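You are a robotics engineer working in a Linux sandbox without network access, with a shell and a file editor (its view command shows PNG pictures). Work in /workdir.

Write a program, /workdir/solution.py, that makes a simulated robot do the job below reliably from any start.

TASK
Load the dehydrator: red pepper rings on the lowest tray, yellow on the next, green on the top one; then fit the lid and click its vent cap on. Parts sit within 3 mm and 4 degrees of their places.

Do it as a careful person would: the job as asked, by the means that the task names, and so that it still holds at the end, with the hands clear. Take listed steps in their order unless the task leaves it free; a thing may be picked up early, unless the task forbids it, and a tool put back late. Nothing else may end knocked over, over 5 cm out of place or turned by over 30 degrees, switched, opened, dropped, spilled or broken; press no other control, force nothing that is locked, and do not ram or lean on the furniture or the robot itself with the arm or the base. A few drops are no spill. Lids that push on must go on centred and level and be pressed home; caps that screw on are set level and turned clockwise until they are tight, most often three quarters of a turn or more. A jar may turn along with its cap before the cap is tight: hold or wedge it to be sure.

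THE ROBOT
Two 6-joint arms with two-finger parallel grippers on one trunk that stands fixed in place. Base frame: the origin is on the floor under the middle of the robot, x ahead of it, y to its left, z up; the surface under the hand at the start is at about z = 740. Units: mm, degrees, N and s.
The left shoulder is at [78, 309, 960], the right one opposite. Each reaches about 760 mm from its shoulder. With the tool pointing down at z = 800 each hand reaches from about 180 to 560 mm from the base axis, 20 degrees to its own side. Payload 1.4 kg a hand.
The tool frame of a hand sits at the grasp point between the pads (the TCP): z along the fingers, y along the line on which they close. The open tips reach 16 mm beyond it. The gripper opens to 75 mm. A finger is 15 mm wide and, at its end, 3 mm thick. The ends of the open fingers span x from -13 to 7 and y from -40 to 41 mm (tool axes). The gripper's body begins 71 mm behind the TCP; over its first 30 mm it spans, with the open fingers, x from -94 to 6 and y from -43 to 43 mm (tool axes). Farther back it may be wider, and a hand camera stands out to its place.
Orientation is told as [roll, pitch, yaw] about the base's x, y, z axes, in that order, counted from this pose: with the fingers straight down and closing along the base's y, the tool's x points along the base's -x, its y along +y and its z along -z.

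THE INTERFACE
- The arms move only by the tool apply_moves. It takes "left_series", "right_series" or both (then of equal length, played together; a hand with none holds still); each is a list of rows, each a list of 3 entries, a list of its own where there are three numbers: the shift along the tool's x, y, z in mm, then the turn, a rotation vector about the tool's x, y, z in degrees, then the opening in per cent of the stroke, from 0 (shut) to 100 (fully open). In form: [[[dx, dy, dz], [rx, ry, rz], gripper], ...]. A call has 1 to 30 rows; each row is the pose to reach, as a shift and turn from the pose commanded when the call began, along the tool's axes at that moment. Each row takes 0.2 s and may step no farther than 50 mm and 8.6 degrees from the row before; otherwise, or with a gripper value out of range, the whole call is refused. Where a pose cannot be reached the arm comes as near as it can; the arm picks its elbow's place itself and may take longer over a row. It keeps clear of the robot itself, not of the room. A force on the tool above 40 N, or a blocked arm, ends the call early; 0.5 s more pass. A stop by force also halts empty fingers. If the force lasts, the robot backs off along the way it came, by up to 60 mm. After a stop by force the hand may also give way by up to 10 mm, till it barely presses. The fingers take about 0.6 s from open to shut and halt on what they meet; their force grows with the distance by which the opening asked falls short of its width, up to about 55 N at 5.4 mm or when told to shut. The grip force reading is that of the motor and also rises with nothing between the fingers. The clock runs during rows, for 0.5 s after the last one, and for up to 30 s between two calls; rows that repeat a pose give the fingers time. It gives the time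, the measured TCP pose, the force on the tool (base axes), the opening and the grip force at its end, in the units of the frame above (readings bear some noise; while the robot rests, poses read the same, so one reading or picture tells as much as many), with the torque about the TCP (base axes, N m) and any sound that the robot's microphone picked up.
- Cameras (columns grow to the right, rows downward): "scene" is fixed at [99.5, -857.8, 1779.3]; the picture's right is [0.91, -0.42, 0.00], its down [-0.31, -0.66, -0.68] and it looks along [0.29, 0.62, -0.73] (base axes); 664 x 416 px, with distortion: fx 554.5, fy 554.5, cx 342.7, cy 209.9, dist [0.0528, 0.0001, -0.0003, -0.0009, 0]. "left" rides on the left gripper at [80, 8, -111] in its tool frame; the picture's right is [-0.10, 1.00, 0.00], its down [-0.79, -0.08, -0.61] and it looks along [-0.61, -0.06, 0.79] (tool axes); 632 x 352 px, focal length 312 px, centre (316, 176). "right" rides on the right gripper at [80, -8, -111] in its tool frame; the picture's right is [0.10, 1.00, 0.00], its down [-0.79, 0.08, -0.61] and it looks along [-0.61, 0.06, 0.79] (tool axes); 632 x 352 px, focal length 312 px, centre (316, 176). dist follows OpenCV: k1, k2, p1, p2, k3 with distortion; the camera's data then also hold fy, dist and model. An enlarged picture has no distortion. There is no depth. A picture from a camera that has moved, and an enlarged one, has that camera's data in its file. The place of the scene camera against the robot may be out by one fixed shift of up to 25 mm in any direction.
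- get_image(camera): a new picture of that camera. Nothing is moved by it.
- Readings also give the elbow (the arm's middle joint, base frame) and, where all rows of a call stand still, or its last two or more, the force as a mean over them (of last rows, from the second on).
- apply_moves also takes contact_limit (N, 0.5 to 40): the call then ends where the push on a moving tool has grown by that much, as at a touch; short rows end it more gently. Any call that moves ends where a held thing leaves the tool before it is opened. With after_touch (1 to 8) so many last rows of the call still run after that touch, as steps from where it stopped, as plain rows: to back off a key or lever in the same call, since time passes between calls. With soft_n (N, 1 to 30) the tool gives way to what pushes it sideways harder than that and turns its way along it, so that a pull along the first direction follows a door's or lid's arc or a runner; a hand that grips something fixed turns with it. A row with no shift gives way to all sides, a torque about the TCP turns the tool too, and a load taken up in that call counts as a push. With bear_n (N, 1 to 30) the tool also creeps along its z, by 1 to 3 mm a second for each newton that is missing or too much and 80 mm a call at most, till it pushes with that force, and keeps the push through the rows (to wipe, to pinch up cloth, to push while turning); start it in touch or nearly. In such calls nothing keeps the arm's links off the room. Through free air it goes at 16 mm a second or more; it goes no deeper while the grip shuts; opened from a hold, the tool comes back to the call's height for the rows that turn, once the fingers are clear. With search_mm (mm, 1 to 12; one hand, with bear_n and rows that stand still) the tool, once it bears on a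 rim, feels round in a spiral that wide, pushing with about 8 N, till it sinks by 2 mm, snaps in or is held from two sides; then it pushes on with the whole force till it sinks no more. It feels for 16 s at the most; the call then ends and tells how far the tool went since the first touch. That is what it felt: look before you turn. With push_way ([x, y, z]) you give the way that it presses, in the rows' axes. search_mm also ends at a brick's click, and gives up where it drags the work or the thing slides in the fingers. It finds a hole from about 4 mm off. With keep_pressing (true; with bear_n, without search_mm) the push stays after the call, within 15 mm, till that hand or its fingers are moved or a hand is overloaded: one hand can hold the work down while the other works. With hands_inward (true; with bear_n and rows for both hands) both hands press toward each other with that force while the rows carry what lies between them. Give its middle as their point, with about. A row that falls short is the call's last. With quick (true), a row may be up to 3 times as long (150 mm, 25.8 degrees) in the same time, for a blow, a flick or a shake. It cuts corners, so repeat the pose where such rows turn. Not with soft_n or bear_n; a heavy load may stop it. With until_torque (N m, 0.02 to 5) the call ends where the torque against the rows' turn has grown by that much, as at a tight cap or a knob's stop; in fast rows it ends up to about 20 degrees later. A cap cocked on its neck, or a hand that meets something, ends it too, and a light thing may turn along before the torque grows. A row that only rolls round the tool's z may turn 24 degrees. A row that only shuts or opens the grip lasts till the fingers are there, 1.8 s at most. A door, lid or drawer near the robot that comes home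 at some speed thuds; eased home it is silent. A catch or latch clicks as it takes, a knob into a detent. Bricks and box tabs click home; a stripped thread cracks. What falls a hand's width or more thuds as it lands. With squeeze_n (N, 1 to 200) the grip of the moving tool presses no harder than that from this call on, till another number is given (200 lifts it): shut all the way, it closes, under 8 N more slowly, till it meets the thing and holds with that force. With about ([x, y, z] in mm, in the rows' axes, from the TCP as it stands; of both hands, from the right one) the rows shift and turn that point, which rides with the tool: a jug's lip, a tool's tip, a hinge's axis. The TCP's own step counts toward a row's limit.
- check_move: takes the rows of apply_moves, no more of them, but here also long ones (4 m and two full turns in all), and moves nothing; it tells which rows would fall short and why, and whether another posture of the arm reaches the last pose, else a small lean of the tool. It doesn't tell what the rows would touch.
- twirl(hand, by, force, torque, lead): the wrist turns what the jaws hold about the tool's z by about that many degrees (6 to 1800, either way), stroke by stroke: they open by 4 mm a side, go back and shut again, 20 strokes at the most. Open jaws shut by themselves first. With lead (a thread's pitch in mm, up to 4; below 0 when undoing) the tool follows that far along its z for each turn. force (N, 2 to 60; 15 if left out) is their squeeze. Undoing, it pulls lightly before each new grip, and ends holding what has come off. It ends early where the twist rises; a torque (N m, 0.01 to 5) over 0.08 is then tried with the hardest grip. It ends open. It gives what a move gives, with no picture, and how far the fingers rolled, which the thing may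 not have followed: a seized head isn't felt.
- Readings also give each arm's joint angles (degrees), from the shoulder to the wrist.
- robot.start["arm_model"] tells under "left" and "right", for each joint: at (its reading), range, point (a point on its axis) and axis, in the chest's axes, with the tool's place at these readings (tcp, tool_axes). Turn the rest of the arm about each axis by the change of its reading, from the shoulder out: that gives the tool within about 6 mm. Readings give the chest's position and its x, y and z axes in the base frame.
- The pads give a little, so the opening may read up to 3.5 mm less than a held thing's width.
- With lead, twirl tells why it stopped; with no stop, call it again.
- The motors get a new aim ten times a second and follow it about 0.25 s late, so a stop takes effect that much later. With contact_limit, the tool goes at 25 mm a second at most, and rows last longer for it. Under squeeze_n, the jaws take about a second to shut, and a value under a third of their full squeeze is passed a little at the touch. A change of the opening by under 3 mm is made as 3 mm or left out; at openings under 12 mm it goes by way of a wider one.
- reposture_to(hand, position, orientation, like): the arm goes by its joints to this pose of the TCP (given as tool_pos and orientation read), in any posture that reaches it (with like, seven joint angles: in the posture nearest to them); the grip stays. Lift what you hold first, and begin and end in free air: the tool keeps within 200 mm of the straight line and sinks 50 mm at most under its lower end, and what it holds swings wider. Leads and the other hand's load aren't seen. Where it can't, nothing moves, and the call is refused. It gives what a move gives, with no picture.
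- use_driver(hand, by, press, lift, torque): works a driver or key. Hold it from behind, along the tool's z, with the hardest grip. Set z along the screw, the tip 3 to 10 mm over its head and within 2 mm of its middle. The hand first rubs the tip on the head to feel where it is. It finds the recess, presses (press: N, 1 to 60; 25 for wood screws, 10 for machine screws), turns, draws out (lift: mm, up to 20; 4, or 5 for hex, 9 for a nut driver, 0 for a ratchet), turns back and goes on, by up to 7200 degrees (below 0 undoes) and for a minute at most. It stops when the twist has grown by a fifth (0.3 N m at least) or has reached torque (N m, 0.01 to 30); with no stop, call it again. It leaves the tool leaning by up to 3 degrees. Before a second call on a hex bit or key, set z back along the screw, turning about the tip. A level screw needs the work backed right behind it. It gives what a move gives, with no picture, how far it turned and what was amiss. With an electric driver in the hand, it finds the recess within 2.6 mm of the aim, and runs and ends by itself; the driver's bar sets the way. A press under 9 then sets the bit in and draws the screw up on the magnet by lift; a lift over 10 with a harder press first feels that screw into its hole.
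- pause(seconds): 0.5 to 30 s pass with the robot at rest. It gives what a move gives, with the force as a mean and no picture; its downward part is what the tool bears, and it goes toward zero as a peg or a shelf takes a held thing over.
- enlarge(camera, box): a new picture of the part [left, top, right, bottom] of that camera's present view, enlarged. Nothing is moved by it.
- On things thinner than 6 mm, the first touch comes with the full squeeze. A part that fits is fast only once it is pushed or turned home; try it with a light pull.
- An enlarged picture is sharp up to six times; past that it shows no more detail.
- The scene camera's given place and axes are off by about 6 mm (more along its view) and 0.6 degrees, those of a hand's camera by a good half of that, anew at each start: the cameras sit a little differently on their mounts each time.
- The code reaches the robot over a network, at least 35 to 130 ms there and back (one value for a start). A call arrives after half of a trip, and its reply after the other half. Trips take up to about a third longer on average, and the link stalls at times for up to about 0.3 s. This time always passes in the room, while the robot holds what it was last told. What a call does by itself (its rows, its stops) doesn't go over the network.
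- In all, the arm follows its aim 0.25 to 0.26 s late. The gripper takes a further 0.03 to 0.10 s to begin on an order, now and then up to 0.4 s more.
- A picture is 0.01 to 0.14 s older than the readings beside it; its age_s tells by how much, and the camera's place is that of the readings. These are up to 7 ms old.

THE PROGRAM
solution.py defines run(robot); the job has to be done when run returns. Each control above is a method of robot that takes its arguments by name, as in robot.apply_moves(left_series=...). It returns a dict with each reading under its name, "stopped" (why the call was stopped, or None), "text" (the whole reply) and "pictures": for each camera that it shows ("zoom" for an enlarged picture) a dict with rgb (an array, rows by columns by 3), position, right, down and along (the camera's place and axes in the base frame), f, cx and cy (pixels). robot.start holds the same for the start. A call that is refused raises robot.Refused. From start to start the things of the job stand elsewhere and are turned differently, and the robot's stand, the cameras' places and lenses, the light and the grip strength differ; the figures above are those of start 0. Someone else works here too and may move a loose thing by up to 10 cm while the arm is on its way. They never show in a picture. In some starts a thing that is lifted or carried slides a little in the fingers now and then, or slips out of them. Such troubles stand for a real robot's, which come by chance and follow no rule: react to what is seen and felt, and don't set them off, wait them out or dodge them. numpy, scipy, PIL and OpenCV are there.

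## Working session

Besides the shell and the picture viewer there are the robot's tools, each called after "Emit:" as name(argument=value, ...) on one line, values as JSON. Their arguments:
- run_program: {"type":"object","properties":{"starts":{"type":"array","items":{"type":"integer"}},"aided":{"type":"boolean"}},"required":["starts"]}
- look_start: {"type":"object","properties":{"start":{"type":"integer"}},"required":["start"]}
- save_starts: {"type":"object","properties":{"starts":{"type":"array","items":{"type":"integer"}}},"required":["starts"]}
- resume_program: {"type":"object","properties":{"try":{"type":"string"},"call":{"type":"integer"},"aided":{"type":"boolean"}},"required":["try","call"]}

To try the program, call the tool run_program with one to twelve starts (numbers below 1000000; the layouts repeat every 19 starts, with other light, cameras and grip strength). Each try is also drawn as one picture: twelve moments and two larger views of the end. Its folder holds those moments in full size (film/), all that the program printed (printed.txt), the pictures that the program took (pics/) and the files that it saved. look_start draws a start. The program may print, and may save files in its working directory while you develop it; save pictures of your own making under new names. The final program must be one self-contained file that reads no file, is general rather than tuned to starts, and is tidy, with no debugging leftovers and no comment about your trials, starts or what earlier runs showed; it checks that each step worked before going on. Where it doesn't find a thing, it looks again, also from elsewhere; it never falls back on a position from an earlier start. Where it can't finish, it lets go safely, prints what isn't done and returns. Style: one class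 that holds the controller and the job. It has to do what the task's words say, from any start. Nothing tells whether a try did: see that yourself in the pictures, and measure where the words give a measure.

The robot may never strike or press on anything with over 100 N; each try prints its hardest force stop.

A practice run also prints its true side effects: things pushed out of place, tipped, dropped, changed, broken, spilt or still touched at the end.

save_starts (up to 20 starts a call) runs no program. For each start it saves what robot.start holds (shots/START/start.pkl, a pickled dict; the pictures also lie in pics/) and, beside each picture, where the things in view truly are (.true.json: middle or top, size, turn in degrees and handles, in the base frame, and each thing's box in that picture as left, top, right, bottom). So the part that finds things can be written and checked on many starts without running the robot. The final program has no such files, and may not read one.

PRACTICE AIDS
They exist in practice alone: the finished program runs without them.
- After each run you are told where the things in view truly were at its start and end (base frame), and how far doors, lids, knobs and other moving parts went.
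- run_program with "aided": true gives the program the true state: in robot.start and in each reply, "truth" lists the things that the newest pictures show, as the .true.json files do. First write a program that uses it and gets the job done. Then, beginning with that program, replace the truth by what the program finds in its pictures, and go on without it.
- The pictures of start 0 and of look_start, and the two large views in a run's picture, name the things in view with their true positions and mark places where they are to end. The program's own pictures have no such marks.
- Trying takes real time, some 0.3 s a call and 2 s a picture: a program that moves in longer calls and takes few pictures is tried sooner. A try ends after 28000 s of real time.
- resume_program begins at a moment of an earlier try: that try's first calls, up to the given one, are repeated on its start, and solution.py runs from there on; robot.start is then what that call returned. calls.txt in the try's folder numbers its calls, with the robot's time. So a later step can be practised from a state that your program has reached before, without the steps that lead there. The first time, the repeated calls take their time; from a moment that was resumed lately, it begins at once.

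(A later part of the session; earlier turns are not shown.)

```bash
cd /workdir; cat src/a_head.py src/b_0init.py src/b_kin.py src/c_see.py
```

```text
"""Loads a food dehydrator: three trays of pepper rings, the lid and its vent cap.

Lengths are in mm and angles in radians. A pose is a position and a rotation matrix in the robot's
base frame; the position of a thing is the middle of its top. "True" poses and joint angles are the
readings corrected by the calibration that the program makes from its own pictures.
"""
import itertools
from functools import partial
from types import SimpleNamespace as Record

import cv2
import numpy as np
from scipy.optimize import least_squares
from scipy.spatial.transform import Rotation

DEG = np.pi / 180
UP = np.array([0.0, 0.0, 1.0])
DOWN = np.diag([-1.0, 1.0, -1.0])

# The arms. Joints: turn, shoulder, elbow bend, wrist pitch, wrist side tilt, roll.
SHOULDER_OUT, SHOULDER_Z, UPPER_ARM, FOREARM, WRIST_LINK = 20.0, 960.0, 264.0, 252.24, 74.0
WRIST_TO_TCP = np.array([44.0, 0.0, 166.3])
# Balls that cover the motor which sticks out from the wrist, as (distance, radius).
WRIST_MOTOR = np.array([(50.0, 40.0), (78.0, 40.0)])
JOINT_LOW = np.array([-140, -85, 8, -250, -85, -116]) * DEG
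JOINT_HIGH = np.array([140, 115, 158, -80, 85, 116]) * DEG
LEAST_BEND = 20 * DEG
BACKLASH, CREEP = np.array([0.11, 0.04, 0.02, 0.03, 0.04, 0.1]) * DEG, 0.9 * DEG
FRICTION_BAND = np.array([[-0.4, -1.3, -1.0, -0.75, -0.65, -0.8], [0.4, 1.75, 1.1, 0.85, 0.65, 0.85]]) * DEG
JERK = np.array([0.07, 0.15, 0.2, 0.13, 0.08, 0.09]) * DEG
PLATFORM_X, PLATFORM_Z, SHOULDER_RADIUS = 166.0, 869.0, 55.0
STROKE = 75.0
FINGERTIP = np.array([6.0, STROKE / 2, 16.0])
# What calibration finds: joint offsets, the camera's shift and turn and three sags.
ERROR_SPREAD = np.r_[[2.5 * DEG] * 6, [4.0] * 3, [0.35 * DEG] * 3, [0.8 * DEG] * 3]

# The things.
TABLE_Z, BOARD_Z, CARD_HALF_WIDTH = 740.0, 750.0, 225.0
COLOURS = ('red', 'yellow', 'green')
COUNT = dict(base=1, tray=3, red=4, yellow=4, green=4, lid=1, cap=1)
NAMES = dict(tray='tray', lid='lid', cap='vent cap', **{colour: colour + ' pepper ring' for colour in COLOURS})
HEIGHT = dict(base=62.0, tray=34.0, red=16.0, yellow=16.0, green=16.0, lid=38.5, cap=18.0)
RADIUS = dict(base=106.0, tray=100.0, red=28.0, yellow=28.0, green=28.0, lid=100.0, cap=22.0)
SYMMETRY = dict(base=90 * DEG, tray=10 * DEG, red=90 * DEG, yellow=90 * DEG, green=90 * DEG, lid=10 * DEG, cap=45 * DEG)
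LOOSE = ('tray', *COLOURS, 'lid', 'cap')
# How each kind is held: the opening to take it with, how deep the fingertips reach below its top,
# the squeeze in N and the most that the fingers should lean when it is put in its place.
RING_GRIP = Record(opening=72.0, depth=12.5, squeeze=6, most_tilt=35 * DEG, step=15 * DEG)
GRIPS = dict(red=RING_GRIP, yellow=RING_GRIP, green=RING_GRIP,
             tray=Record(opening=56.0, depth=26.0, squeeze=30, most_tilt=30 * DEG, step=10 * DEG),
             lid=Record(opening=56.0, depth=16.0, squeeze=30, most_tilt=25 * DEG, step=10 * DEG),
             cap=Record(opening=62.0, depth=14.0, squeeze=25, most_tilt=15 * DEG, step=15 * DEG))
WIDTH = dict(tray=34.0, red=53.0, yellow=53.0, green=53.0, lid=34.0, cap=43.0)
TILTS = np.arange(-30, 56, 5) * DEG
HOVER, TRAVEL_ROOM, STACK_ROOM, NUDGE_DEPTH = 40.0, 30.0, 4.0, 14.0
LEAST_VOTES = dict(tray=0.3, lid=0.18)
LEAST_MATCH = dict(base=0.6, tray=0.6, red=0.45, yellow=0.45, green=0.45, lid=0.55, cap=0.6)
GRID_DEPTH, HUB_DEPTH, PLATE_DEPTH, RING_PLACE = 30.1, 7.7, 28.6, 55.0
# How high the top of a part stands over the top of the one that it is fitted to, and how deep it goes in.
RISE, ENGAGE = dict(tray=27.0, lid=31.5, cap=6.0), dict(tray=7.5, lid=8.0, cap=12.0)
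# How deep under the top of the stack a thing that has come to lie on it has its foot.
FOOT_DEPTH = dict(tray=4.0, lid=4.5, cap=21.0, **dict.fromkeys(COLOURS, GRID_DEPTH))
# Where the fingertips drag a thing: so far from its middle, so deep under its top, and pressed so much deeper.
DRAGS = dict(tray=(68, 14, 0), lid=(70, PLATE_DEPTH, 6), **dict.fromkeys(COLOURS, (0, 14, 4)))
# The costs up to which a grip is easy, and up to which taking a thing and placing it is handy.
EASY, HANDY = 6.5, 11.0
PRESS_FORCES = (16, 22, 28)
MOST_SHIFT, MOST_TURN, MOST_DRIFT, PLAY = 3.0, 4 * DEG, 1.3, 1.6
# The label on the base's front: depths under the rim on it and on the wall beside it, and half its width.
LABEL_DEPTHS, LABEL_HALF_ANGLE = ((-22, -32, -42), (-13, -52)), 30 * DEG

# A pepper ring's outer and inner edges as (radius at the four notches, bulge of the lobes, height).
RING_EDGES = ((24.3, 3.3, 0), (19.55, 2.9, 0), (23.2, 3.3, -16), (19.35, 2.9, -16))

# Circular edges as (radius, height, brighter side, bluer side), where +1 is the outer side and 0 either.
RIM = [(100.1, 0, -1, 0), (96.85, 0, 1, 0)]
CIRCLES = dict(
    base=RIM + [(12 + 9 * k + 4 * j, -8.8, 2 * j - 1, 0) for k in range(9) for j in (0, 1)],
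    tray=RIM + [(17.1, -HUB_DEPTH, -1, 0), (12.85, -HUB_DEPTH, 1, 0)]
    + [(27 + 10.5 * k + 1.13 * j, -GRID_DEPTH, -j, 0) for k in range(6) for j in (-1, 1)],
    lid=[(17.85, 0, 0, 0), (13.0, 0, 0, 0), (17.65, -22.4, 0, 0), (100, -PLATE_DEPTH, 0, -1), (100, -33.5, 0, -1)],
    cap=[(21.5, -2.3, 0, 0), (21.4, -18.1, 0, 0)])
# The edges of one of the eight dark slots on the cap, as points and normals in plan view.
SLOT = [(x, 1.07 * y, 0, y) for x in (7.5, 10, 12.5, 14.5) for y in (-1, 1)] + [(6, 0, -1, 0), (16.1, 0, 1, 0)]

# The room that things take, as hollow cylinders (inner radius, outer radius, top).
SOLIDS = dict(tray=[(92, 100, 0), (0, 21, -HUB_DEPTH), (0, 100, -GRID_DEPTH)], lid=[(0, 17.8, 0), (0, 100, -PLATE_DEPTH)])

# Views for calibration as (distance, turn, tilt, side tilt), and patches of the table to search.
CALIBRATION_VIEWS = dict(
    left=[(350, 0, 0, 0), (330, 50, 10, 0), (340, 25, 25, 0), (260, 0, -10, 0), (340, -25, 25, 0), (330, -50, 10, 0),
          (260, 0, 5, 20), (260, 0, 5, -20), (300, 0, 30, 0)],
    right=[(400, 0, 10, 0), (420, 25, 15, 0), (480, 0, 30, 0), (420, -25, 15, 0), (350, 0, 20, 0), (450, 0, 20, 15),
           (450, 0, 20, -15), (400, 0, 40, 0)])
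PATCHES = np.array([(x, y, BOARD_Z) for y in (620, 300, 0, -280) for x in (300, 480, 660)])


class Trouble(Exception):
    """A step that cannot be done."""


class DehydratorJob:
    """The controller of both arms, and the job."""

    def __init__(self, robot):
        self.robot = robot
        self.left, self.right = self.arms = [
            Record(name=name, axis=np.array([60.0, y, 0.0]), q=None, command=None, grip=STROKE, held=None, calibrated=False, failures=[],
                   slack=np.zeros(6), band=FRICTION_BAND.copy(), errors=0 * ERROR_SPREAD, shift=np.zeros(3), white=np.ones(3, 'f4'))
            for name, y in (('left', 300.0), ('right', -300.0))]
        self.snapped = False
        self.read(robot.start)
        for arm in self.arms:
            arm.camera = self.camera_of(arm, robot.start['pictures'][arm.name])
        self.outlines = {kind: self.outline(kind) for kind in COUNT}
        self.things, self.stack = [], []
        self.base = self.board = self.table = self.card_foot = self.gauge = None
        self.drift = np.zeros(3)

    # ---------------------------------------------------------------- geometry

    @staticmethod
    def turn(axis, angle):
        """Rotation matrices about a coordinate axis (0, 1 or 2), for any array of angles."""
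        angle = np.asarray(angle, float)
        i, j = (axis + 1) % 3, (axis + 2) % 3
        rot = np.zeros(angle.shape + (3, 3))
        rot[..., axis, axis] = 1
        rot[..., i, i] = rot[..., j, j] = np.cos(angle)
        rot[..., j, i] = np.sin(angle)
        rot[..., i, j] = -np.sin(angle)
        return rot

    @staticmethod
    def matrix(vector):
        return Rotation.from_rotvec(vector).as_matrix()

    @staticmethod
    def vector(rot):
        return Rotation.from_matrix(rot).as_rotvec()

    @staticmethod
    def wrap(angle, period=2 * np.pi):
        return (angle + period / 2) % period - period / 2

    @staticmethod
    def gap(a, b):
        """Distance in plan view."""
        return np.linalg.norm(np.asarray(a)[..., :2] - np.asarray(b)[..., :2], axis=-1)

    @staticmethod
    def heading(vector):
        return np.arctan2(vector[..., 1], vector[..., 0])

    @staticmethod
    def lean(rot):
        return np.arccos(np.clip(rot[2, 2], -1, 1))

    def level(self, rot):
        """The rotation that is left when the lean is taken out."""
        return self.turn(2, np.arctan2(rot[1, 0] - rot[0, 1], rot[0, 0] + rot[1, 1]))

    def tool_axes(self, heading, tilt):
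        """The fingers point down, leaning by tilt toward heading, and close across it."""
        return self.turn(2, heading) @ self.turn(1, -np.asarray(tilt)) @ DOWN

    def forward(self, arm, q):
        """Tool poses for joint angles."""
        fore, pitch = q[..., 1] + q[..., 2], q[..., 1:4].sum(-1)
        out = SHOULDER_OUT + UPPER_ARM * np.sin(q[..., 1]) + FOREARM * np.sin(fore) - WRIST_LINK * np.sin(pitch)
        z = SHOULDER_Z + UPPER_ARM * np.cos(q[..., 1]) + FOREARM * np.cos(fore) - WRIST_LINK * np.cos(pitch)
        wrist = arm.axis + np.stack([out * np.cos(q[..., 0]), out * np.sin(q[..., 0]), z], -1)
        rot = self.turn(2, q[..., 0]) @ self.turn(1, pitch) @ self.turn(0, q[..., 4]) @ self.turn(2, q[..., 5]) @ DOWN
        return wrist + rot @ WRIST_TO_TCP, rot

    def inverse(self, arm, pos, rot, least_bend=0.0):
        """Joint angles for tool poses; a pose out of reach gets the least bend of the elbow."""
        wrist = pos - rot @ WRIST_TO_TCP - arm.axis
        turn = self.heading(wrist)
        m = self.turn(2, -turn) @ rot @ DOWN
        pitch = np.arctan2(m[..., 0, 2], m[..., 2, 2])
        out = np.hypot(wrist[..., 0], wrist[..., 1]) + WRIST_LINK * np.sin(pitch) - SHOULDER_OUT
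        up = wrist[..., 2] + WRIST_LINK * np.cos(pitch) - SHOULDER_Z
        bend = np.arccos(np.clip((out ** 2 + up ** 2 - UPPER_ARM ** 2 - FOREARM ** 2) / (2 * UPPER_ARM * FOREARM),
                                 -1, np.cos(least_bend)))
        shoulder = np.arctan2(out, up) - np.arctan2(FOREARM * np.sin(bend), UPPER_ARM + FOREARM * np.cos(bend))
        side, roll = -np.arcsin(np.clip(m[..., 1, 2], -1, 1)), np.arctan2(m[..., 1, 0], m[..., 1, 1])
        return np.stack([turn, shoulder, bend, pitch - shoulder - bend, side, roll], -1)

    # ---------------------------------------------------------------- pictures

    def look(self, arm, at=None, radius=0.0):
        """A picture of the hand's camera, enlarged about a point if one is given."""
        box = None if at is None else self.zoom_box(arm, at, radius)
        reply = self.robot.enlarge(camera=arm.name, box=box) if box else self.robot.get_image(camera=arm.name)
        self.read(reply)
        return self.view_of(arm, reply['pictures']['zoom' if box else arm.name])

    def zoom_box(self, arm, at, radius):
        view = self.place_camera(Record(arm=arm, q=arm.q, slack=arm.slack, f=arm.camera.f, centre=arm.camera.centre))
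        height, width = arm.camera.shape
        around = np.linspace(0, 2 * np.pi, 16)
        pixels = self.project(view, at + radius * np.c_[np.cos(around), np.sin(around), 0 * around])
        size = np.array([width, height]) * max(1 / 6, (np.ptp(pixels, axis=0) / (width, height)).max())
        if size[0] > 0.85 * width:
            return None
        corner = np.clip((pixels.min(0) + pixels.max(0) - size) / 2, 0, (width, height) - size)
        return [int(v) for v in (*corner, *(corner + size))]

    def camera_of(self, arm, picture):
        """A camera's data, with its place told in the tool's frame."""
        pos, rot = self.forward(arm, arm.q)
        left, _, right = np.linalg.svd(np.array([picture['right'], picture['down'], picture['along']]).T)
        return Record(mount=rot.T @ (picture['position'] - pos), axes=rot.T @ left @ right, **self.lens(picture))

    @staticmethod
    def lens(picture):
        return dict(f=picture['f'], centre=np.array([picture['cx'], picture['cy']]) - 0.5, shape=picture['rgb'].shape[:2])

    def view_of(self, arm, picture):
        view = Record(arm=arm, q=arm.q, slack=arm.slack, opening=arm.opening, **self.lens(picture))
        view.rgb = cv2.GaussianBlur(picture['rgb'].astype('f4'), (0, 0), 0.7) * arm.white
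        view.grey = view.rgb.mean(2)
        view.tones = np.dstack([view.grey, 100 * np.log((view.rgb[..., 2] + 6) / (view.rgb[..., 0] + 6))])
        self.place_camera(view)
        rays = (np.dstack([*np.meshgrid(*map(np.arange, view.shape[::-1])), np.full(view.shape, view.f)]) - (*view.centre, 0)) @ view.rot.T
        drop = min(PLATFORM_Z - view.pos[2], 0)
        view.free = np.float32(view.pos[0] + rays[..., 0] * drop / np.minimum(rays[..., 2], -1) > PLATFORM_X)
        for part in self.gripper_parts(view.opening, 2.0 if arm.calibrated else 6.0):
            cv2.fillConvexPoly(view.free, cv2.convexHull(self.project(view, view.tcp + part @ view.tool.T).astype('i4')), 0)
        return view

    def place_camera(self, view, errors=None):
        """Gives the view the true poses of its tool and camera."""
        errors = view.arm.errors if errors is None else errors
        view.tcp, view.tool = self.forward(view.arm, view.q + self.bias(errors, view.q) - BACKLASH * view.slack)
        view.pos = view.tcp + view.tool @ (view.arm.camera.mount + errors[6:9])
        view.rot = view.tool @ self.matrix(errors[9:12]) @ view.arm.camera.axes
        return view

    @staticmethod
    def gripper_parts(opening, margin):
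        """Corner points, in the tool's frame, of convex pieces that cover the gripper."""
        half = opening / 2
        parts = [[(x, y, z) for x in (-94, 6 + margin) for y in (-half - 30, half + 30) for z in (margin - 71, -100)]]
        cuts = [(16 + margin, -6, 3), (-10, -22, 6), (-35, -48, 17), (-68, -94, 35)]
        for side, upper in itertools.product((-1, 1), range(3)):
            parts.append([(x, side * y, z) for z, back, thick in cuts[upper:upper + 2]
                          for x in (back - margin, 6 + margin) for y in (half - margin, half + thick + margin)])
        return [np.array(part, float) for part in parts]

    @staticmethod
    def project(view, points):
        local = (points - view.pos) @ view.rot
        return local[..., :2] / np.maximum(local[..., 2:], 5) * view.f + view.centre

    @staticmethod
    def sample(image, pixels):
        shape = pixels.shape[:-1] + image.shape[2:]
        if not pixels.size:
            return np.zeros(shape, 'f4')
        grid = np.clip(pixels, -99, 9999).reshape(-1, pixels.shape[-2], 2).astype('f4')
        return cv2.remap(image, grid, None, cv2.INTER_LINEAR).reshape(shape)

    def plan_view(self, view, image, centre, half, step):
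        """The picture as seen from above at the height of centre, and which of its cells are in sight."""
        line = np.arange(-half, half + step / 2, step)
        cells = centre + np.stack([*np.meshgrid(line, line), np.zeros((len(line),) * 2)], -1)
        pixels = self.project(view, cells)
        return self.sample(image, pixels), self.sample(view.free, pixels) > 0.99, cells

    # ---------------------------------------------------------------- fitting outlines to pictures

    def outline(self, kind):
        """Edge points of a thing as rows of position, outward normal, brighter side and bluer side."""
        rows = []
        if kind in COLOURS:
            angle = np.arange(2.5, 360, 5) * DEG
            for notch, bulge, z in RING_EDGES:
                radius, rise = notch + bulge * abs(np.sin(2 * angle)), 2 * bulge * np.cos(2 * angle) * np.sign(np.sin(2 * angle))
                facing = angle - np.arctan2(rise, radius)
                rows.append(np.c_[radius * np.cos(angle), radius * np.sin(angle), z + 0 * angle,
                                  np.cos(facing), np.sin(facing), np.zeros((len(angle), 3))])
        for radius, z, *sides in CIRCLES.get(kind, ()):
            angle = np.linspace(0, 2 * np.pi, int(np.clip(1.5 * radius, 40, 120)), endpoint=False)
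            normal = np.c_[np.cos(angle), np.sin(angle), 0 * angle]
            rows.append(np.c_[radius * normal + z * UP, normal, np.tile(sides, (len(angle), 1))])
        if kind == 'cap':
            slot = np.array([(x, y, 0, *normal, 0, 1, 0) for x, y, *normal in SLOT], float)
            rows += [np.c_[slot[:, :3] @ rot, slot[:, 3:6] @ rot, slot[:, 6:]] for rot in self.turn(2, np.arange(8) * 45 * DEG)]
        return np.vstack(rows)

    def in_sight(self, view, thing, points):
        """Those edge points that are not behind the thing's own wall or hub."""
        def passes(z):
            return np.hypot(*(points[:, :2] + (z - depth) / (eye[2] - depth) * (eye[:2] - points[:, :2])).T)

        eye, depth = (view.pos - thing.pos) @ thing.rot, points[:, 2:3]
        facing = ((eye - points[:, :3]) * points[:, 3:6]).sum(1)
        if thing.kind in COLOURS:
            seen = np.where(np.hypot(*points[:, :2].T) > 22.7, facing > 0.2 * eye[2], passes(0) < 18)
        elif thing.kind in ('lid', 'cap'):
            seen = (points[:, 2] > -9) | ((facing > 8) != (points[:, 2] == -PLATE_DEPTH))
        else:
            seen = passes(0) < 95
        if thing.kind == 'tray':
            seen &= (np.min([passes(z) for z in (-8, -16, -24)], 0) > 19) | (points[:, 2] > -9)
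        return points[seen | (points[:, 2] > -1)]

    def slope(self, view, pixels, across, sides):
        """How strongly the picture changes across an edge, in the sense that the edge should have."""
        signed, slope = sides.any(-1), 0
        if signed.any():
            slope = ((self.sample(view.tones, pixels + 0.6 * across) - self.sample(view.tones, pixels - 0.6 * across)) * sides).sum(-1)
        if signed.all():
            return slope
        ahead, behind = self.sample(view.rgb, pixels + 0.6 * across), self.sample(view.rgb, pixels - 0.6 * across)
        change = ahead - behind
        either = 180 * np.linalg.norm(change - 0.65 * change.mean(-1, keepdims=True), axis=-1) / ((ahead + behind).mean(-1) + 50)
        return np.where(signed, slope, either)

    def edge_frame(self, view, pos, rot, points):
        """Pixels of edge points, unit vectors across the edges, and pixels per mm along these."""
        place = pos[..., None, :] + points[:, :3] @ np.swapaxes(rot, -1, -2)
        normal = points[:, 3:6] @ np.swapaxes(rot, -1, -2)
        pixels = self.project(view, place)
        across = (self.project(view, place + np.cross(normal, rot[..., None, :, 2])) - pixels)[..., ::-1] * (1, -1)
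        across /= np.linalg.norm(across, axis=-1, keepdims=True) + 1e-9
        scale = ((self.project(view, place + normal) - pixels) * across).sum(-1)
        return pixels, across * np.sign(scale)[..., None], abs(scale)

    def find_edges(self, view, thing, points, reach):
        """The best edge within reach (mm) of each point; tells which were in view and which were found."""
        pixels, across, scale = self.edge_frame(view, thing.pos, thing.rot, points)
        window = np.maximum(reach * scale, 1.5)[:, None]
        steps = np.linspace(-1, 1, 2 * int(np.clip(2 * window.max(), 4, 30)) + 1) * (window + 0.5)
        line = pixels[:, None] + steps[..., None] * across[:, None]
        slope = self.slope(view, line, across[:, None], points[:, None, 6:])
        seen = self.sample(view.free, line).min(1) > 0.99
        best = np.clip((slope * np.exp(-0.5 * (steps / window) ** 2)).argmax(1), 1, steps.shape[1] - 2)
        row = np.arange(len(points))
        before, peak, after = (slope[row, best + k] for k in (-1, 0, 1))
        curve = np.minimum(before - 2 * peak + after, -1e-6)
        shift = steps[row, best] + np.clip(0.5 * (before - after) / curve, -1, 1) * (steps[:, 1] - steps[:, 0])
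        return pixels + shift[:, None] * across, across, seen, seen & (peak > 1.5) & (curve < -1e-5)

    def best_pose(self, view, thing, shifts, turns):
        """The thing moved by that shift and turn (of two equally long lists) which meets the most edges."""
        points = self.in_sight(view, thing, self.outlines[thing.kind])
        points = points[::1 + len(points) // 250]
        pos, rot, score = thing.pos + shifts, self.matrix(turns) @ thing.rot, np.zeros(len(shifts))
        for batch in np.array_split(np.arange(len(shifts)), 1 + len(shifts) // 400):
            pixels, across, _ = self.edge_frame(view, pos[batch], rot[batch], points)
            score[batch] = (np.tanh(self.slope(view, pixels, across, points[:, 6:]) / 20) * self.sample(view.free, pixels)).sum(1)
        return Record(kind=thing.kind, pos=pos[score.argmax()], rot=rot[score.argmax()])

    def fit(self, view, start, reaches, prior=None, spread=(30, 10 * DEG)):
        """Fits a thing's outline to the picture, keeping its height and lean near the prior's by spread.

        The result tells the share of the edge points in view that fit, and the share in view."""
        prior = prior or start
        thing = Record(kind=start.kind, pos=start.pos, rot=start.rot, match=0.0, shown=0.0)
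        stiffness = np.diag(1 / np.array([50, 50, spread[0], spread[1], spread[1], 1 if start.kind in COLOURS + ('cap',) else 1e-3]) ** 2)
        for reach in reaches:
            points = self.in_sight(view, thing, self.outlines[thing.kind])
            found, across, seen, good = self.find_edges(view, thing, points, reach)
            if good.sum() < 15:
                thing.match = 0.0
                return thing
            found, across, local = found[good], across[good], points[good, :3]
            pixel = max(1.0, view.f / view.arm.camera.f) ** 0.5
            for _ in range(4):
                lever = local @ thing.rot.T
                pixels = self.project(view, thing.pos + lever)
                miss = ((pixels - found) * across).sum(1)
                moves = np.stack([((self.project(view, thing.pos + lever + 0.1 * axis) - pixels) * across).sum(1) * 10
                                  for axis in np.eye(3)], 1)
                moves = np.c_[moves, np.cross(lever, moves)]
                noise = max(1.5 * np.median(abs(miss)), 0.3 * pixel)
                weight = min(1.0, 30 / len(miss)) / (noise ** 2 + miss ** 2)
                offset = np.r_[thing.pos - prior.pos, self.vector(thing.rot @ prior.rot.T)]
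                step = -np.linalg.solve(moves.T @ (moves * weight[:, None]) + stiffness,
                                        moves.T @ (weight * miss) + stiffness @ offset)
                thing.pos, thing.rot = thing.pos + step[:3], self.matrix(step[3:]) @ thing.rot
            thing.match, thing.shown = (abs(miss) < 0.7 * pixel).sum() / seen.sum(), seen.mean()
        return thing

    @staticmethod
    def peaks(score, count, apart):
        score = score.copy()
        for _ in range(count):
            row, column = np.unravel_index(score.argmax(), score.shape)
            yield row, column, score[row, column]
            cv2.circle(score, (int(column), int(row)), int(apart), -1e9, -1)

    def round_centres(self, view, centre, half, inner, outer, count):
        """Places about which the edges between two radii run in circles."""
        step = 1.0 if outer < 30 else 1.5
        plan, seen, cells = self.plan_view(view, view.grey, centre, half + outer, step)
        plan = np.log(cv2.GaussianBlur(plan, (0, 0), 0.7) + 25)
        edge = cv2.Sobel(plan, -1, 1, 0) + 1j * cv2.Sobel(plan, -1, 0, 1)
        edge = edge ** 2 / (abs(edge) ** 2 + 0.04) * cv2.erode(seen.astype('u1'), np.ones((5, 5)))
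        line = np.arange(-int(outer / step), int(outer / step) + 1) * step
        ray = line[None] + 1j * line[:, None]
        kernel = ray ** 2 / (abs(ray) + 0.1) ** 3 * (abs(ray) >= inner) * (abs(ray) <= outer)
        score = cv2.filter2D(edge.real, -1, kernel.real) + cv2.filter2D(edge.imag, -1, kernel.imag)
        score[self.gap(cells, centre) > half] = -1e9
        return [cells[row, column] for row, column, _ in self.peaks(score, count, 2 * outer / 3 / step)]

    def follow_circles(self, view, middle):
        """Refines the middle and lean of the base's deck so that the edges on it run in circles."""
        rows, columns = np.nonzero(cv2.erode(view.free, np.ones((5, 5))))
        slope = np.stack([cv2.Scharr(view.grey, -1, *order)[rows, columns] for order in ((1, 0), (0, 1))], 1)
        pixels, strength = np.c_[columns, rows] - view.centre, np.linalg.norm(slope, axis=1) + 1e-6
        rays = np.c_[pixels, np.full(len(rows), view.f)] @ view.rot.T
        planes = np.c_[slope, -(slope * pixels).sum(1) / view.f] @ view.rot.T

        def spokes(x, chosen):
            centre, normal = middle + (x[0], x[1], 0), self.matrix([x[2], x[3], 0])[:, 2]
            depth = (centre - view.pos) @ normal / np.minimum(rays[chosen] @ normal, -1e-3)
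            return view.pos + rays[chosen] * depth[:, None] - centre, np.cross(planes[chosen], normal)

        def misses(x, chosen):
            spoke, tangent = spokes(x, chosen)
            return (spoke * tangent).sum(1) / np.linalg.norm(spoke, axis=1) / np.linalg.norm(tangent, axis=1)

        x, strong = np.zeros(4), np.flatnonzero(strength > 100)
        for tolerance in (0.3, 0.1, 0.04):
            near = strong[abs(np.linalg.norm(spokes(x, strong)[0], axis=1) - 48) < 36]
            if len(near) < 200:
                break
            near = near[strength[near] > np.median(strength[near])]
            x = least_squares(misses, x, args=(near[::1 + len(near) // 800],), loss='cauchy', f_scale=tolerance,
                              bounds=([-60, -60, -0.25, -0.25], [60, 60, 0.25, 0.25]), x_scale=[1, 1, 0.01, 0.01], max_nfev=15).x
        return middle + (x[0], x[1], 0), self.matrix([x[2], x[3], 0])

    def find_base(self, view, centre, half):
        """The base by the rings on its deck; works with a camera that is not yet calibrated."""
        for middle in self.round_centres(view, centre - 8.8 * UP, half, 24, 84, 3):
            middle, rot = self.follow_circles(view, middle)
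            shifts = (middle - view.pos) * np.linspace(-0.2, 0.2, 61)[:, None]
            guess = self.best_pose(view, Record(kind='base', pos=middle + 8.8 * rot[:, 2], rot=rot), shifts, 0 * shifts)
            base = self.fit(view, guess, (3, 3, 2, 1.5))
            if base.match > 0.75 and base.shown > 0.4:
                return base
        return None
```

```bash
cd /workdir; cat src/c_see2.py src/d_move.py
```

```text
    # ---------------------------------------------------------------- finding things

    def locate(self, view, thing, reach, spread=(30, 10 * DEG), turns=(0.0,)):
        """Fits the thing within reach (mm) of where it is thought to be, trying the given turns about its axis."""
        step = max(1.0, 0.9 * np.linalg.norm(thing.pos - view.pos) / view.arm.camera.f)
        line = np.arange(-(reach // step), reach // step + 1) * step
        grid = np.array([cell for cell in itertools.product(line, line, turns) if np.hypot(*cell[:2]) <= reach + step / 2])
        guess = self.best_pose(view, thing, grid * (1, 1, 0), np.outer(grid[:, 2], thing.rot[:, 2]))
        return self.fit(view, guess, (2.5, 1.5, 1.2, 1), thing, spread)

    def spots(self, view, image, centre, half, inside, outside, least):
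        """Places where the image is higher between the radii inside than in nearly all parts of the band outside."""
        step = inside[1] / 12
        plan, seen, cells = self.plan_view(view, image, centre, half + outside[1], step)
        line = np.arange(-int(outside[1] / step), int(outside[1] / step) + 1) * step
        ray = line[None] + 1j * line[:, None]

        def means(band):
            for sector in range(6):
                kernel = (abs(ray) >= band[0]) & (abs(ray) <= band[1]) & (np.angle(ray) // (60 * DEG) % 6 == sector)
                total, share = (cv2.filter2D(part.astype('f4'), -1, kernel / kernel.sum()) for part in (plan * seen, seen))
                yield np.where(share > 0.3, total / np.maximum(share, 0.3), np.nan)

        within, around = np.sort(list(means(inside)), axis=0), -np.sort(-np.array(list(means(outside))), axis=0)
        score = np.nan_to_num(within[:5].mean(0) - around[1:5].mean(0)) * (self.gap(cells, centre) < half)
        return [cells[row, column] for row, column, value in self.peaks(score, 14, 1.5 * inside[1] / step) if value > least]

    def circle_votes(self, view, kind, centre, half, least):
        """Places at the height of centre where the picture has the edges of this kind of thing."""
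        step, outline = 1.5, self.outlines[kind][self.outlines[kind][:, 6:].any(1)]
        levels, score = np.unique(outline[:, 2]), 0
        for z in levels:
            points = outline[outline[:, 2] == z]
            image = np.log(view.grey + 15) if points[:, 6].any() else view.tones[..., 1] / 100
            plan, seen, cells = self.plan_view(view, image, centre + z * UP, half + 100, step)
            edge = np.array([cv2.Sobel(plan, -1, *order) for order in ((1, 0), (0, 1))]) * cv2.erode(seen.astype('u1'), np.ones((3, 3)))
            edge /= np.hypot(*edge) + 0.5
            for axis in (0, 1):
                kernel = np.zeros((141, 141), 'f4')
                np.add.at(kernel, tuple(70 + np.round(points[:, 1::-1] / step).astype(int).T), points[:, 3 + axis] * points[:, 6:].sum(1))
                score += cv2.filter2D(edge[axis], -1, kernel / len(points) / len(levels), borderType=cv2.BORDER_CONSTANT)
        score *= self.gap(cells, centre) < half
        return [np.r_[cells[row, column, :2], centre[2]] for row, column, value in self.peaks(score, 4, 100 / step) if value > least]

    @staticmethod
    def tints(rgb):
        """How much colours look like a pepper, like something grey and like the cutting board (0 to 1)."""
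        red, green, blue = np.moveaxis(np.log(rgb + 6), -1, 0)
        pepper = np.max([(red - green - 0.55) / 0.4, (green - blue - 0.65) / 0.5, (green - np.maximum(red, blue)) / 0.12], 0)
        grey = np.exp(-(np.maximum(red - blue, 0) / 0.3) ** 2)
        return Record(pepper=np.clip(pepper, 0, 1), grey=grey, board=np.clip((2 * green - red - blue) / 0.12, 0, 1))

    def ring_colour(self, view, ring):
        """The colour of a fitted ring, by its top or its wall; None if too little of it fits and looks like pepper."""
        top, foot = self.outlines[ring.kind].reshape(2, 144, -1)
        best, share = None, 1 - ring.match
        for points in ((top[:72, :3] + top[72:, :3]) / 2, self.in_sight(view, ring, foot)[:, :3] + 7 * UP):
            pixels = self.project(view, ring.pos + points @ ring.rot.T)
            colours = self.sample(view.rgb, pixels)[self.sample(view.free, pixels) > 0.99]
            pepper = self.tints(colours).pepper > 0.4
            if len(colours) >= 15 and pepper.mean() > share:
                best, share = np.maximum(colours + 1 - colours[:, 2:] / 2, 1)[pepper], pepper.mean()
        return None if best is None else COLOURS[np.searchsorted((0.45, 1.0), np.median(best[:, 1] / best[:, 0]))]

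    def find_ring(self, view, middle):
        """The ring whose wall is seen about that point; it may lie higher or lower than thought, or lean on something."""
        found, turns, ray = [], np.arange(-45, 45, 10) * DEG, (view.pos - middle) / (view.pos - middle)[2]
        spread = (8, 8 * DEG) if np.linalg.norm(middle - view.pos) < 300 else (2, 2 * DEG)
        guesses = [(np.eye(3), reach, higher) for reach, higher in ((7, 0), (18, 0), (12, 7), (12, 14), (12, -8))]
        guesses += [(rot, 8, 3) for rot in self.matrix(self.turn(2, np.arange(6) * 60 * DEG)[:, 0] * 17 * DEG)]
        for rot, reach, higher in guesses:
            if middle[2] + higher > TABLE_Z + 3 and all(ring.match < 0.75 for ring in found):
                found.append(self.locate(view, Record(kind='red', pos=middle + higher * ray + 8 * rot[:, 2], rot=rot), reach, spread, turns))
        return max(found, key=lambda ring: ring.match - 0.2 * self.lean(ring.rot) - 0.008 * abs(ring.pos[2] - 8 - middle[2]))

    def is_print(self, view, middle):
        """Whether the line of sight to a point meets the card, which has drawings of the parts."""
        return self.card_distance(np.linspace(view.pos, middle, 20)).min() < 8

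    def turn_to_spokes(self, view, tray):
        """Gives a tray the turn of its 36 spokes."""
        angle = np.arange(360) * DEG
        points = np.vstack([np.c_[radius * np.cos(angle), radius * np.sin(angle), np.full(360, -GRID_DEPTH), angle] for radius in (53, 64, 74)])
        points = self.in_sight(view, tray, points)
        pixels = self.project(view, tray.pos + points[:, :3] @ tray.rot.T)
        seen = self.sample(view.free, pixels) > 0.99
        if seen.sum() > 60:
            light = np.log(self.sample(view.grey, pixels)[seen] + 10)
            tray.rot = tray.rot @ self.turn(2, np.angle((light - light.mean()) @ np.exp(36j * points[seen, 3])) / 36)

    def front_of_base(self, views):
        """The heading of the dark label on the base's wall."""
        angle, total, count = np.arange(720) * DEG / 2, 0, 1e-6
        ring = RADIUS['base'] * np.c_[np.cos(angle), np.sin(angle), 0 * angle]
        for view, middle in views:
            label, wall = (self.project(view, middle + ring + np.array(depths)[:, None, None] * UP) for depths in LABEL_DEPTHS)
            eye = view.pos - middle - ring
            facing = np.maximum((eye * ring).sum(1) / np.linalg.norm(eye, axis=1) / RADIUS['base'] - 0.25, 0)
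            weight = facing * (self.sample(view.free, np.vstack([label, wall])).min(0) > 0.99)
            dark = 1 - self.sample(view.grey, label).mean(0) / (self.sample(view.grey, wall).mean(0) + 1)
            total, count = total + weight * (np.clip(dark / 0.4, 0, 1) - 0.5), count + weight
        box = abs(self.wrap(angle[:, None] - angle)) < LABEL_HALF_ANGLE
        return angle[(box @ (total / (count + 0.02))).argmax()]

    @staticmethod
    def along_sight(view, point, z):
        """The point moved along the line of sight to that height."""
        return point + (point - view.pos) * (z - point[2]) / (point[2] - view.pos[2])

    def on_floor(self, view, point, height):
        """The point moved along the line of sight to that height over the table or board, unless it is on the stack."""
        return point if point[2] - height > BOARD_Z + 20 else self.along_sight(view, point, self.floor(point) + height)

    def discover(self, view, centre, half, kinds):
        """All things of these kinds that the picture shows within half of centre, a point of the floor."""
        found, tints = [], self.tints(view.rgb)
        if set(kinds) & set(COLOURS):
            for middle in self.spots(view, tints.pepper, centre + 9 * UP, half, (18, 28), (37, 44), 0.2):
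                if not self.is_print(view, middle):
                    ring = self.find_ring(view, self.on_floor(view, middle, 8))
                    ring.kind = self.ring_colour(view, ring)
                    found.append(ring)
        if 'cap' in kinds:
            for middle in self.spots(view, tints.grey, centre + 12 * UP, half, (0, 18), (32, 40), 0.3):
                cap = Record(kind='cap', pos=self.on_floor(view, middle, 13) + 5 * UP, rot=np.eye(3))
                found.append(self.locate(view, cap, 8, (3, 2 * DEG), np.arange(0, 45, 5) * DEG))
        for kind in {'tray', 'lid'} & set(kinds):
            for top in self.circle_votes(view, kind, centre + HEIGHT[kind] * UP, half, LEAST_VOTES[kind]):
                part = self.locate(view, Record(kind=kind, pos=self.on_floor(view, top, HEIGHT[kind]), rot=np.eye(3)), 12, (8, 3 * DEG))
                tray = part if kind == 'tray' else self.locate(view, Record(kind='tray', pos=part.pos + HUB_DEPTH * UP, rot=np.eye(3)), 5, (8, 3 * DEG))
                found.append(tray if tray.match > 0.5 else part)
        return [thing for thing in found if thing.kind in kinds and thing.match > LEAST_MATCH[thing.kind] and thing.shown > 0.5
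                and not self.is_print(view, thing.pos)]

    # ---------------------------------------------------------------- moving the soft arms

    def read(self, reply):
        for arm in self.arms:
            if arm.name + '_tool_pos' in reply:
                rot = Rotation.from_euler('xyz', reply[arm.name + '_orientation'], degrees=True).as_matrix() @ DOWN
                arm.q = self.inverse(arm, reply[arm.name + '_tool_pos'] + arm.shift, rot)
                arm.opening = reply[arm.name + '_opening']
        self.snapped |= 'heard: snap' in reply.get('text', '')

    @staticmethod
    def stretch(q):
        """How far the arm reaches out, as a share of its usual reach."""
        return (SHOULDER_OUT + UPPER_ARM * np.sin(q[1]) + FOREARM * np.sin(q[1] + q[2])) / 400

    def bias(self, errors, q):
        """By how much the joints truly stand off their readings."""
        return errors[:6] + (0, errors[12] * (self.stretch(q) - 1), 0, errors[13] * np.sin(q[1:4].sum()), errors[14] * np.sin(q[4]), 0)

    def angles(self, arm):
        return arm.q + self.bias(arm.errors, arm.q) - BACKLASH * arm.slack

    def pose(self, arm):
        return self.forward(arm, self.angles(arm))

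    @staticmethod
    def reachable(arm, q):
        """Whether true joint angles leave the commands room to lead them."""
        reading, room = q - arm.errors[:6], np.array([2, 3, 7, 3, 2, 3]) * DEG
        return ((reading > JOINT_LOW + room) & (reading < JOINT_HIGH - room)).all(-1)

    def relax(self, arm):
        """Makes the present place the commanded one, which is unknown after a call that ended early."""
        pos, rot = self.forward(arm, arm.q)
        arm.command = arm.q
        orientation = Rotation.from_matrix(rot @ DOWN).as_euler('xyz', degrees=True)
        self.read(self.robot.reposture_to(hand=arm.name, position=(pos - arm.shift).tolist(), orientation=orientation.tolist()))

    def send(self, arm, commands, **options):
        """Plays commanded joint angles as rows; tells whether all of them ran."""
        commands = np.clip(commands, JOINT_LOW, JOINT_HIGH)
        while len(commands):
            (pos, rot), (to_pos, to_rot) = self.forward(arm, arm.command), self.forward(arm, commands[:30])
            turns = self.vector(rot.T @ to_rot) / DEG
            count = np.cumprod(np.linalg.norm(turns, axis=1) < 90).sum()
            rows = [[shift.tolist(), turn.tolist(), 100 * arm.grip / STROKE]
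                    for shift, turn in zip((to_pos - pos) @ rot, turns[:count])]
            reply = self.robot.apply_moves(**{arm.name + '_series': rows}, **options)
            self.read(reply)
            arm.command, commands = commands[count - 1], commands[count:]
            if reply['stopped'] or 'as far as the arm can' in reply['text']:
                self.relax(arm)
                return False
        return True

    def rows_between(self, arm, start, end, pace=1.0):
        """Steps that are short enough for rows, and for the shoulder, which lets the hand dip if it has to lift fast."""
        start, end = np.clip([start, end], JOINT_LOW, JOINT_HIGH)
        pos, rot = self.forward(arm, np.linspace(start, end, 9))
        longest = np.linalg.norm(np.diff(pos, axis=0), axis=1).max()
        widest = np.linalg.norm(self.vector(np.swapaxes(rot[:-1], 1, 2) @ rot[1:]), axis=1).max()
        count = int(np.ceil(max(8 * longest / 45, 8 * widest / (7 * DEG), (start - end)[1] / (3 * DEG), 1e-3) / pace))
        return list(np.linspace(start, end, count + 1)[1:])

    def load(self, q):
        """Factors on the friction bands: the shoulder's grows as the arm reaches out."""
        return np.array([1, self.stretch(q), 1, 1, 1, 1])

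    def follow(self, arm, path, pace=1.0, learning=0.4):
        """Moves through true joint angles and tells whether the arm got through.

        Each command leads its joint by what friction holds it back. The last bit is crept, so that the
        joints' play ends on a known side, and then the commands return to the middle of the friction band."""
        reading, command, slack, commands = arm.q, arm.command, arm.slack, []
        for goal in path:
            goal = goal - self.bias(arm.errors, goal - arm.errors[:6])
            change = goal - (reading - BACKLASH * slack)
            way = np.sign(change) * (abs(change) > 0.04 * DEG)
            trail = np.select([way > 0, way < 0], arm.band, arm.band.mean(0))
            start, start_slack, slack = reading, slack, np.where(way != 0, way, slack)
            reading = np.where(way != 0, goal + BACKLASH * way, reading)
            taut, end = start - 0.8 * trail * self.load(start), reading - trail * self.load(reading)
            straight = (end - taut) * CREEP / max(abs(end - taut).max(), CREEP)
            short = end - (straight if pace < 0.5 else np.clip(end - taut, -CREEP, CREEP))
            commands += self.rows_between(arm, command, taut) + self.rows_between(arm, taut, short, pace)
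            command = short
        parked = reading - arm.band.mean(0) * self.load(reading)
        done = self.send(arm, commands + [*np.linspace(short, end, 4), end, end] + self.rows_between(arm, end, parked))
        arm.slack = np.clip(start_slack + (arm.q - start) / BACKLASH, -1, 1)
        if done and reading[2] > 22 * DEG:
            change = learning * np.clip(arm.q - reading, -0.7 * DEG, 0.7 * DEG) / self.load(reading) * [way > 0, way < 0]
            arm.band = np.clip(arm.band + change, FRICTION_BAND - 0.8 * DEG, FRICTION_BAND + 0.8 * DEG)
        return done

    def settle(self, arm, pos, rot, weights, about=0 * UP, tries=5):
        """Corrects the tool's pose, by those joints that promise most, till its miss is under 1.

        The miss is the shift of the tool's point `about` and the turn, times the six weights.
        Returns the number of moves that this took."""
        for moves_made in range(tries):
            q = self.angles(arm)
            at, axes = self.forward(arm, q + np.vstack([np.zeros(6), 1e-4 * np.eye(6)]))
            misses = np.c_[pos - at + (rot - axes) @ about, self.vector(rot @ np.swapaxes(axes, 1, 2))] * weights
            miss, moves = misses[0], (misses[0] - misses[1:]).T / 1e-4
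            least, best = miss @ miss, None
            if least < 1:
                return moves_made
            for chosen in itertools.product((0, 1), repeat=6):
                part = moves * chosen
                step = np.linalg.solve(part.T @ part + 100 * np.eye(6), part.T @ miss)
                expected = ((miss - part @ step) ** 2).sum() + ((part * JERK) ** 2).sum()
                if expected < least and abs(step).max() > 0.04 * DEG:
                    least, best = expected, step
            if best is None or not self.follow(arm, [q + best], pace=0.3, learning=0.7):
                return moves_made
        return tries

    def reach(self, arm, pos, rot):
        """Joint angles for a tool pose; the fingers lean outward a little if the elbow or the wrist needs it."""
        leans = np.outer(np.arange(0, 10, 0.5) * DEG, np.cross(pos - arm.axis, UP) / self.gap(pos, arm.axis))
        q = self.inverse(arm, pos, self.matrix(leans) @ rot, LEAST_BEND - DEG)
        q = q[np.argmax(np.r_[(q[:-1, 2] > LEAST_BEND - DEG / 2) & (q[:-1, 3] - arm.errors[3] < JOINT_HIGH[3] - 2 * DEG), True])]
        return np.clip(q, JOINT_LOW + arm.errors[:6], JOINT_HIGH + arm.errors[:6])

    def move_to(self, arm, pos, rot, pace=0.15, learning=0.4):
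        return self.follow(arm, [self.reach(arm, pos, rot)], pace, learning)

    def arrive(self, arm, pos, rot):
        """Moves to a pose and tells whether the hand got there, rather than being held up by something."""
        return self.move_to(arm, pos, rot) and np.linalg.norm(self.pose(arm)[0] - pos) < 12

    def rise(self, arm, height=HOVER, **options):
        pos, rot = self.pose(arm)
        return self.move_to(arm, pos + height * UP, rot, **options)

    def ease(self, arm, target, height):
        """Moves the held thing straight up or down to that height over the target, so slowly that the joints keep in step."""
        self.rise(arm, (target.pos - self.carried(arm).pos)[2] + height, pace=0.06, learning=0)

    def set_grip(self, arm, opening, **options):
        arm.grip = float(np.clip(opening, 0, STROKE))
        self.send(arm, [arm.command] * 3, **options)
```

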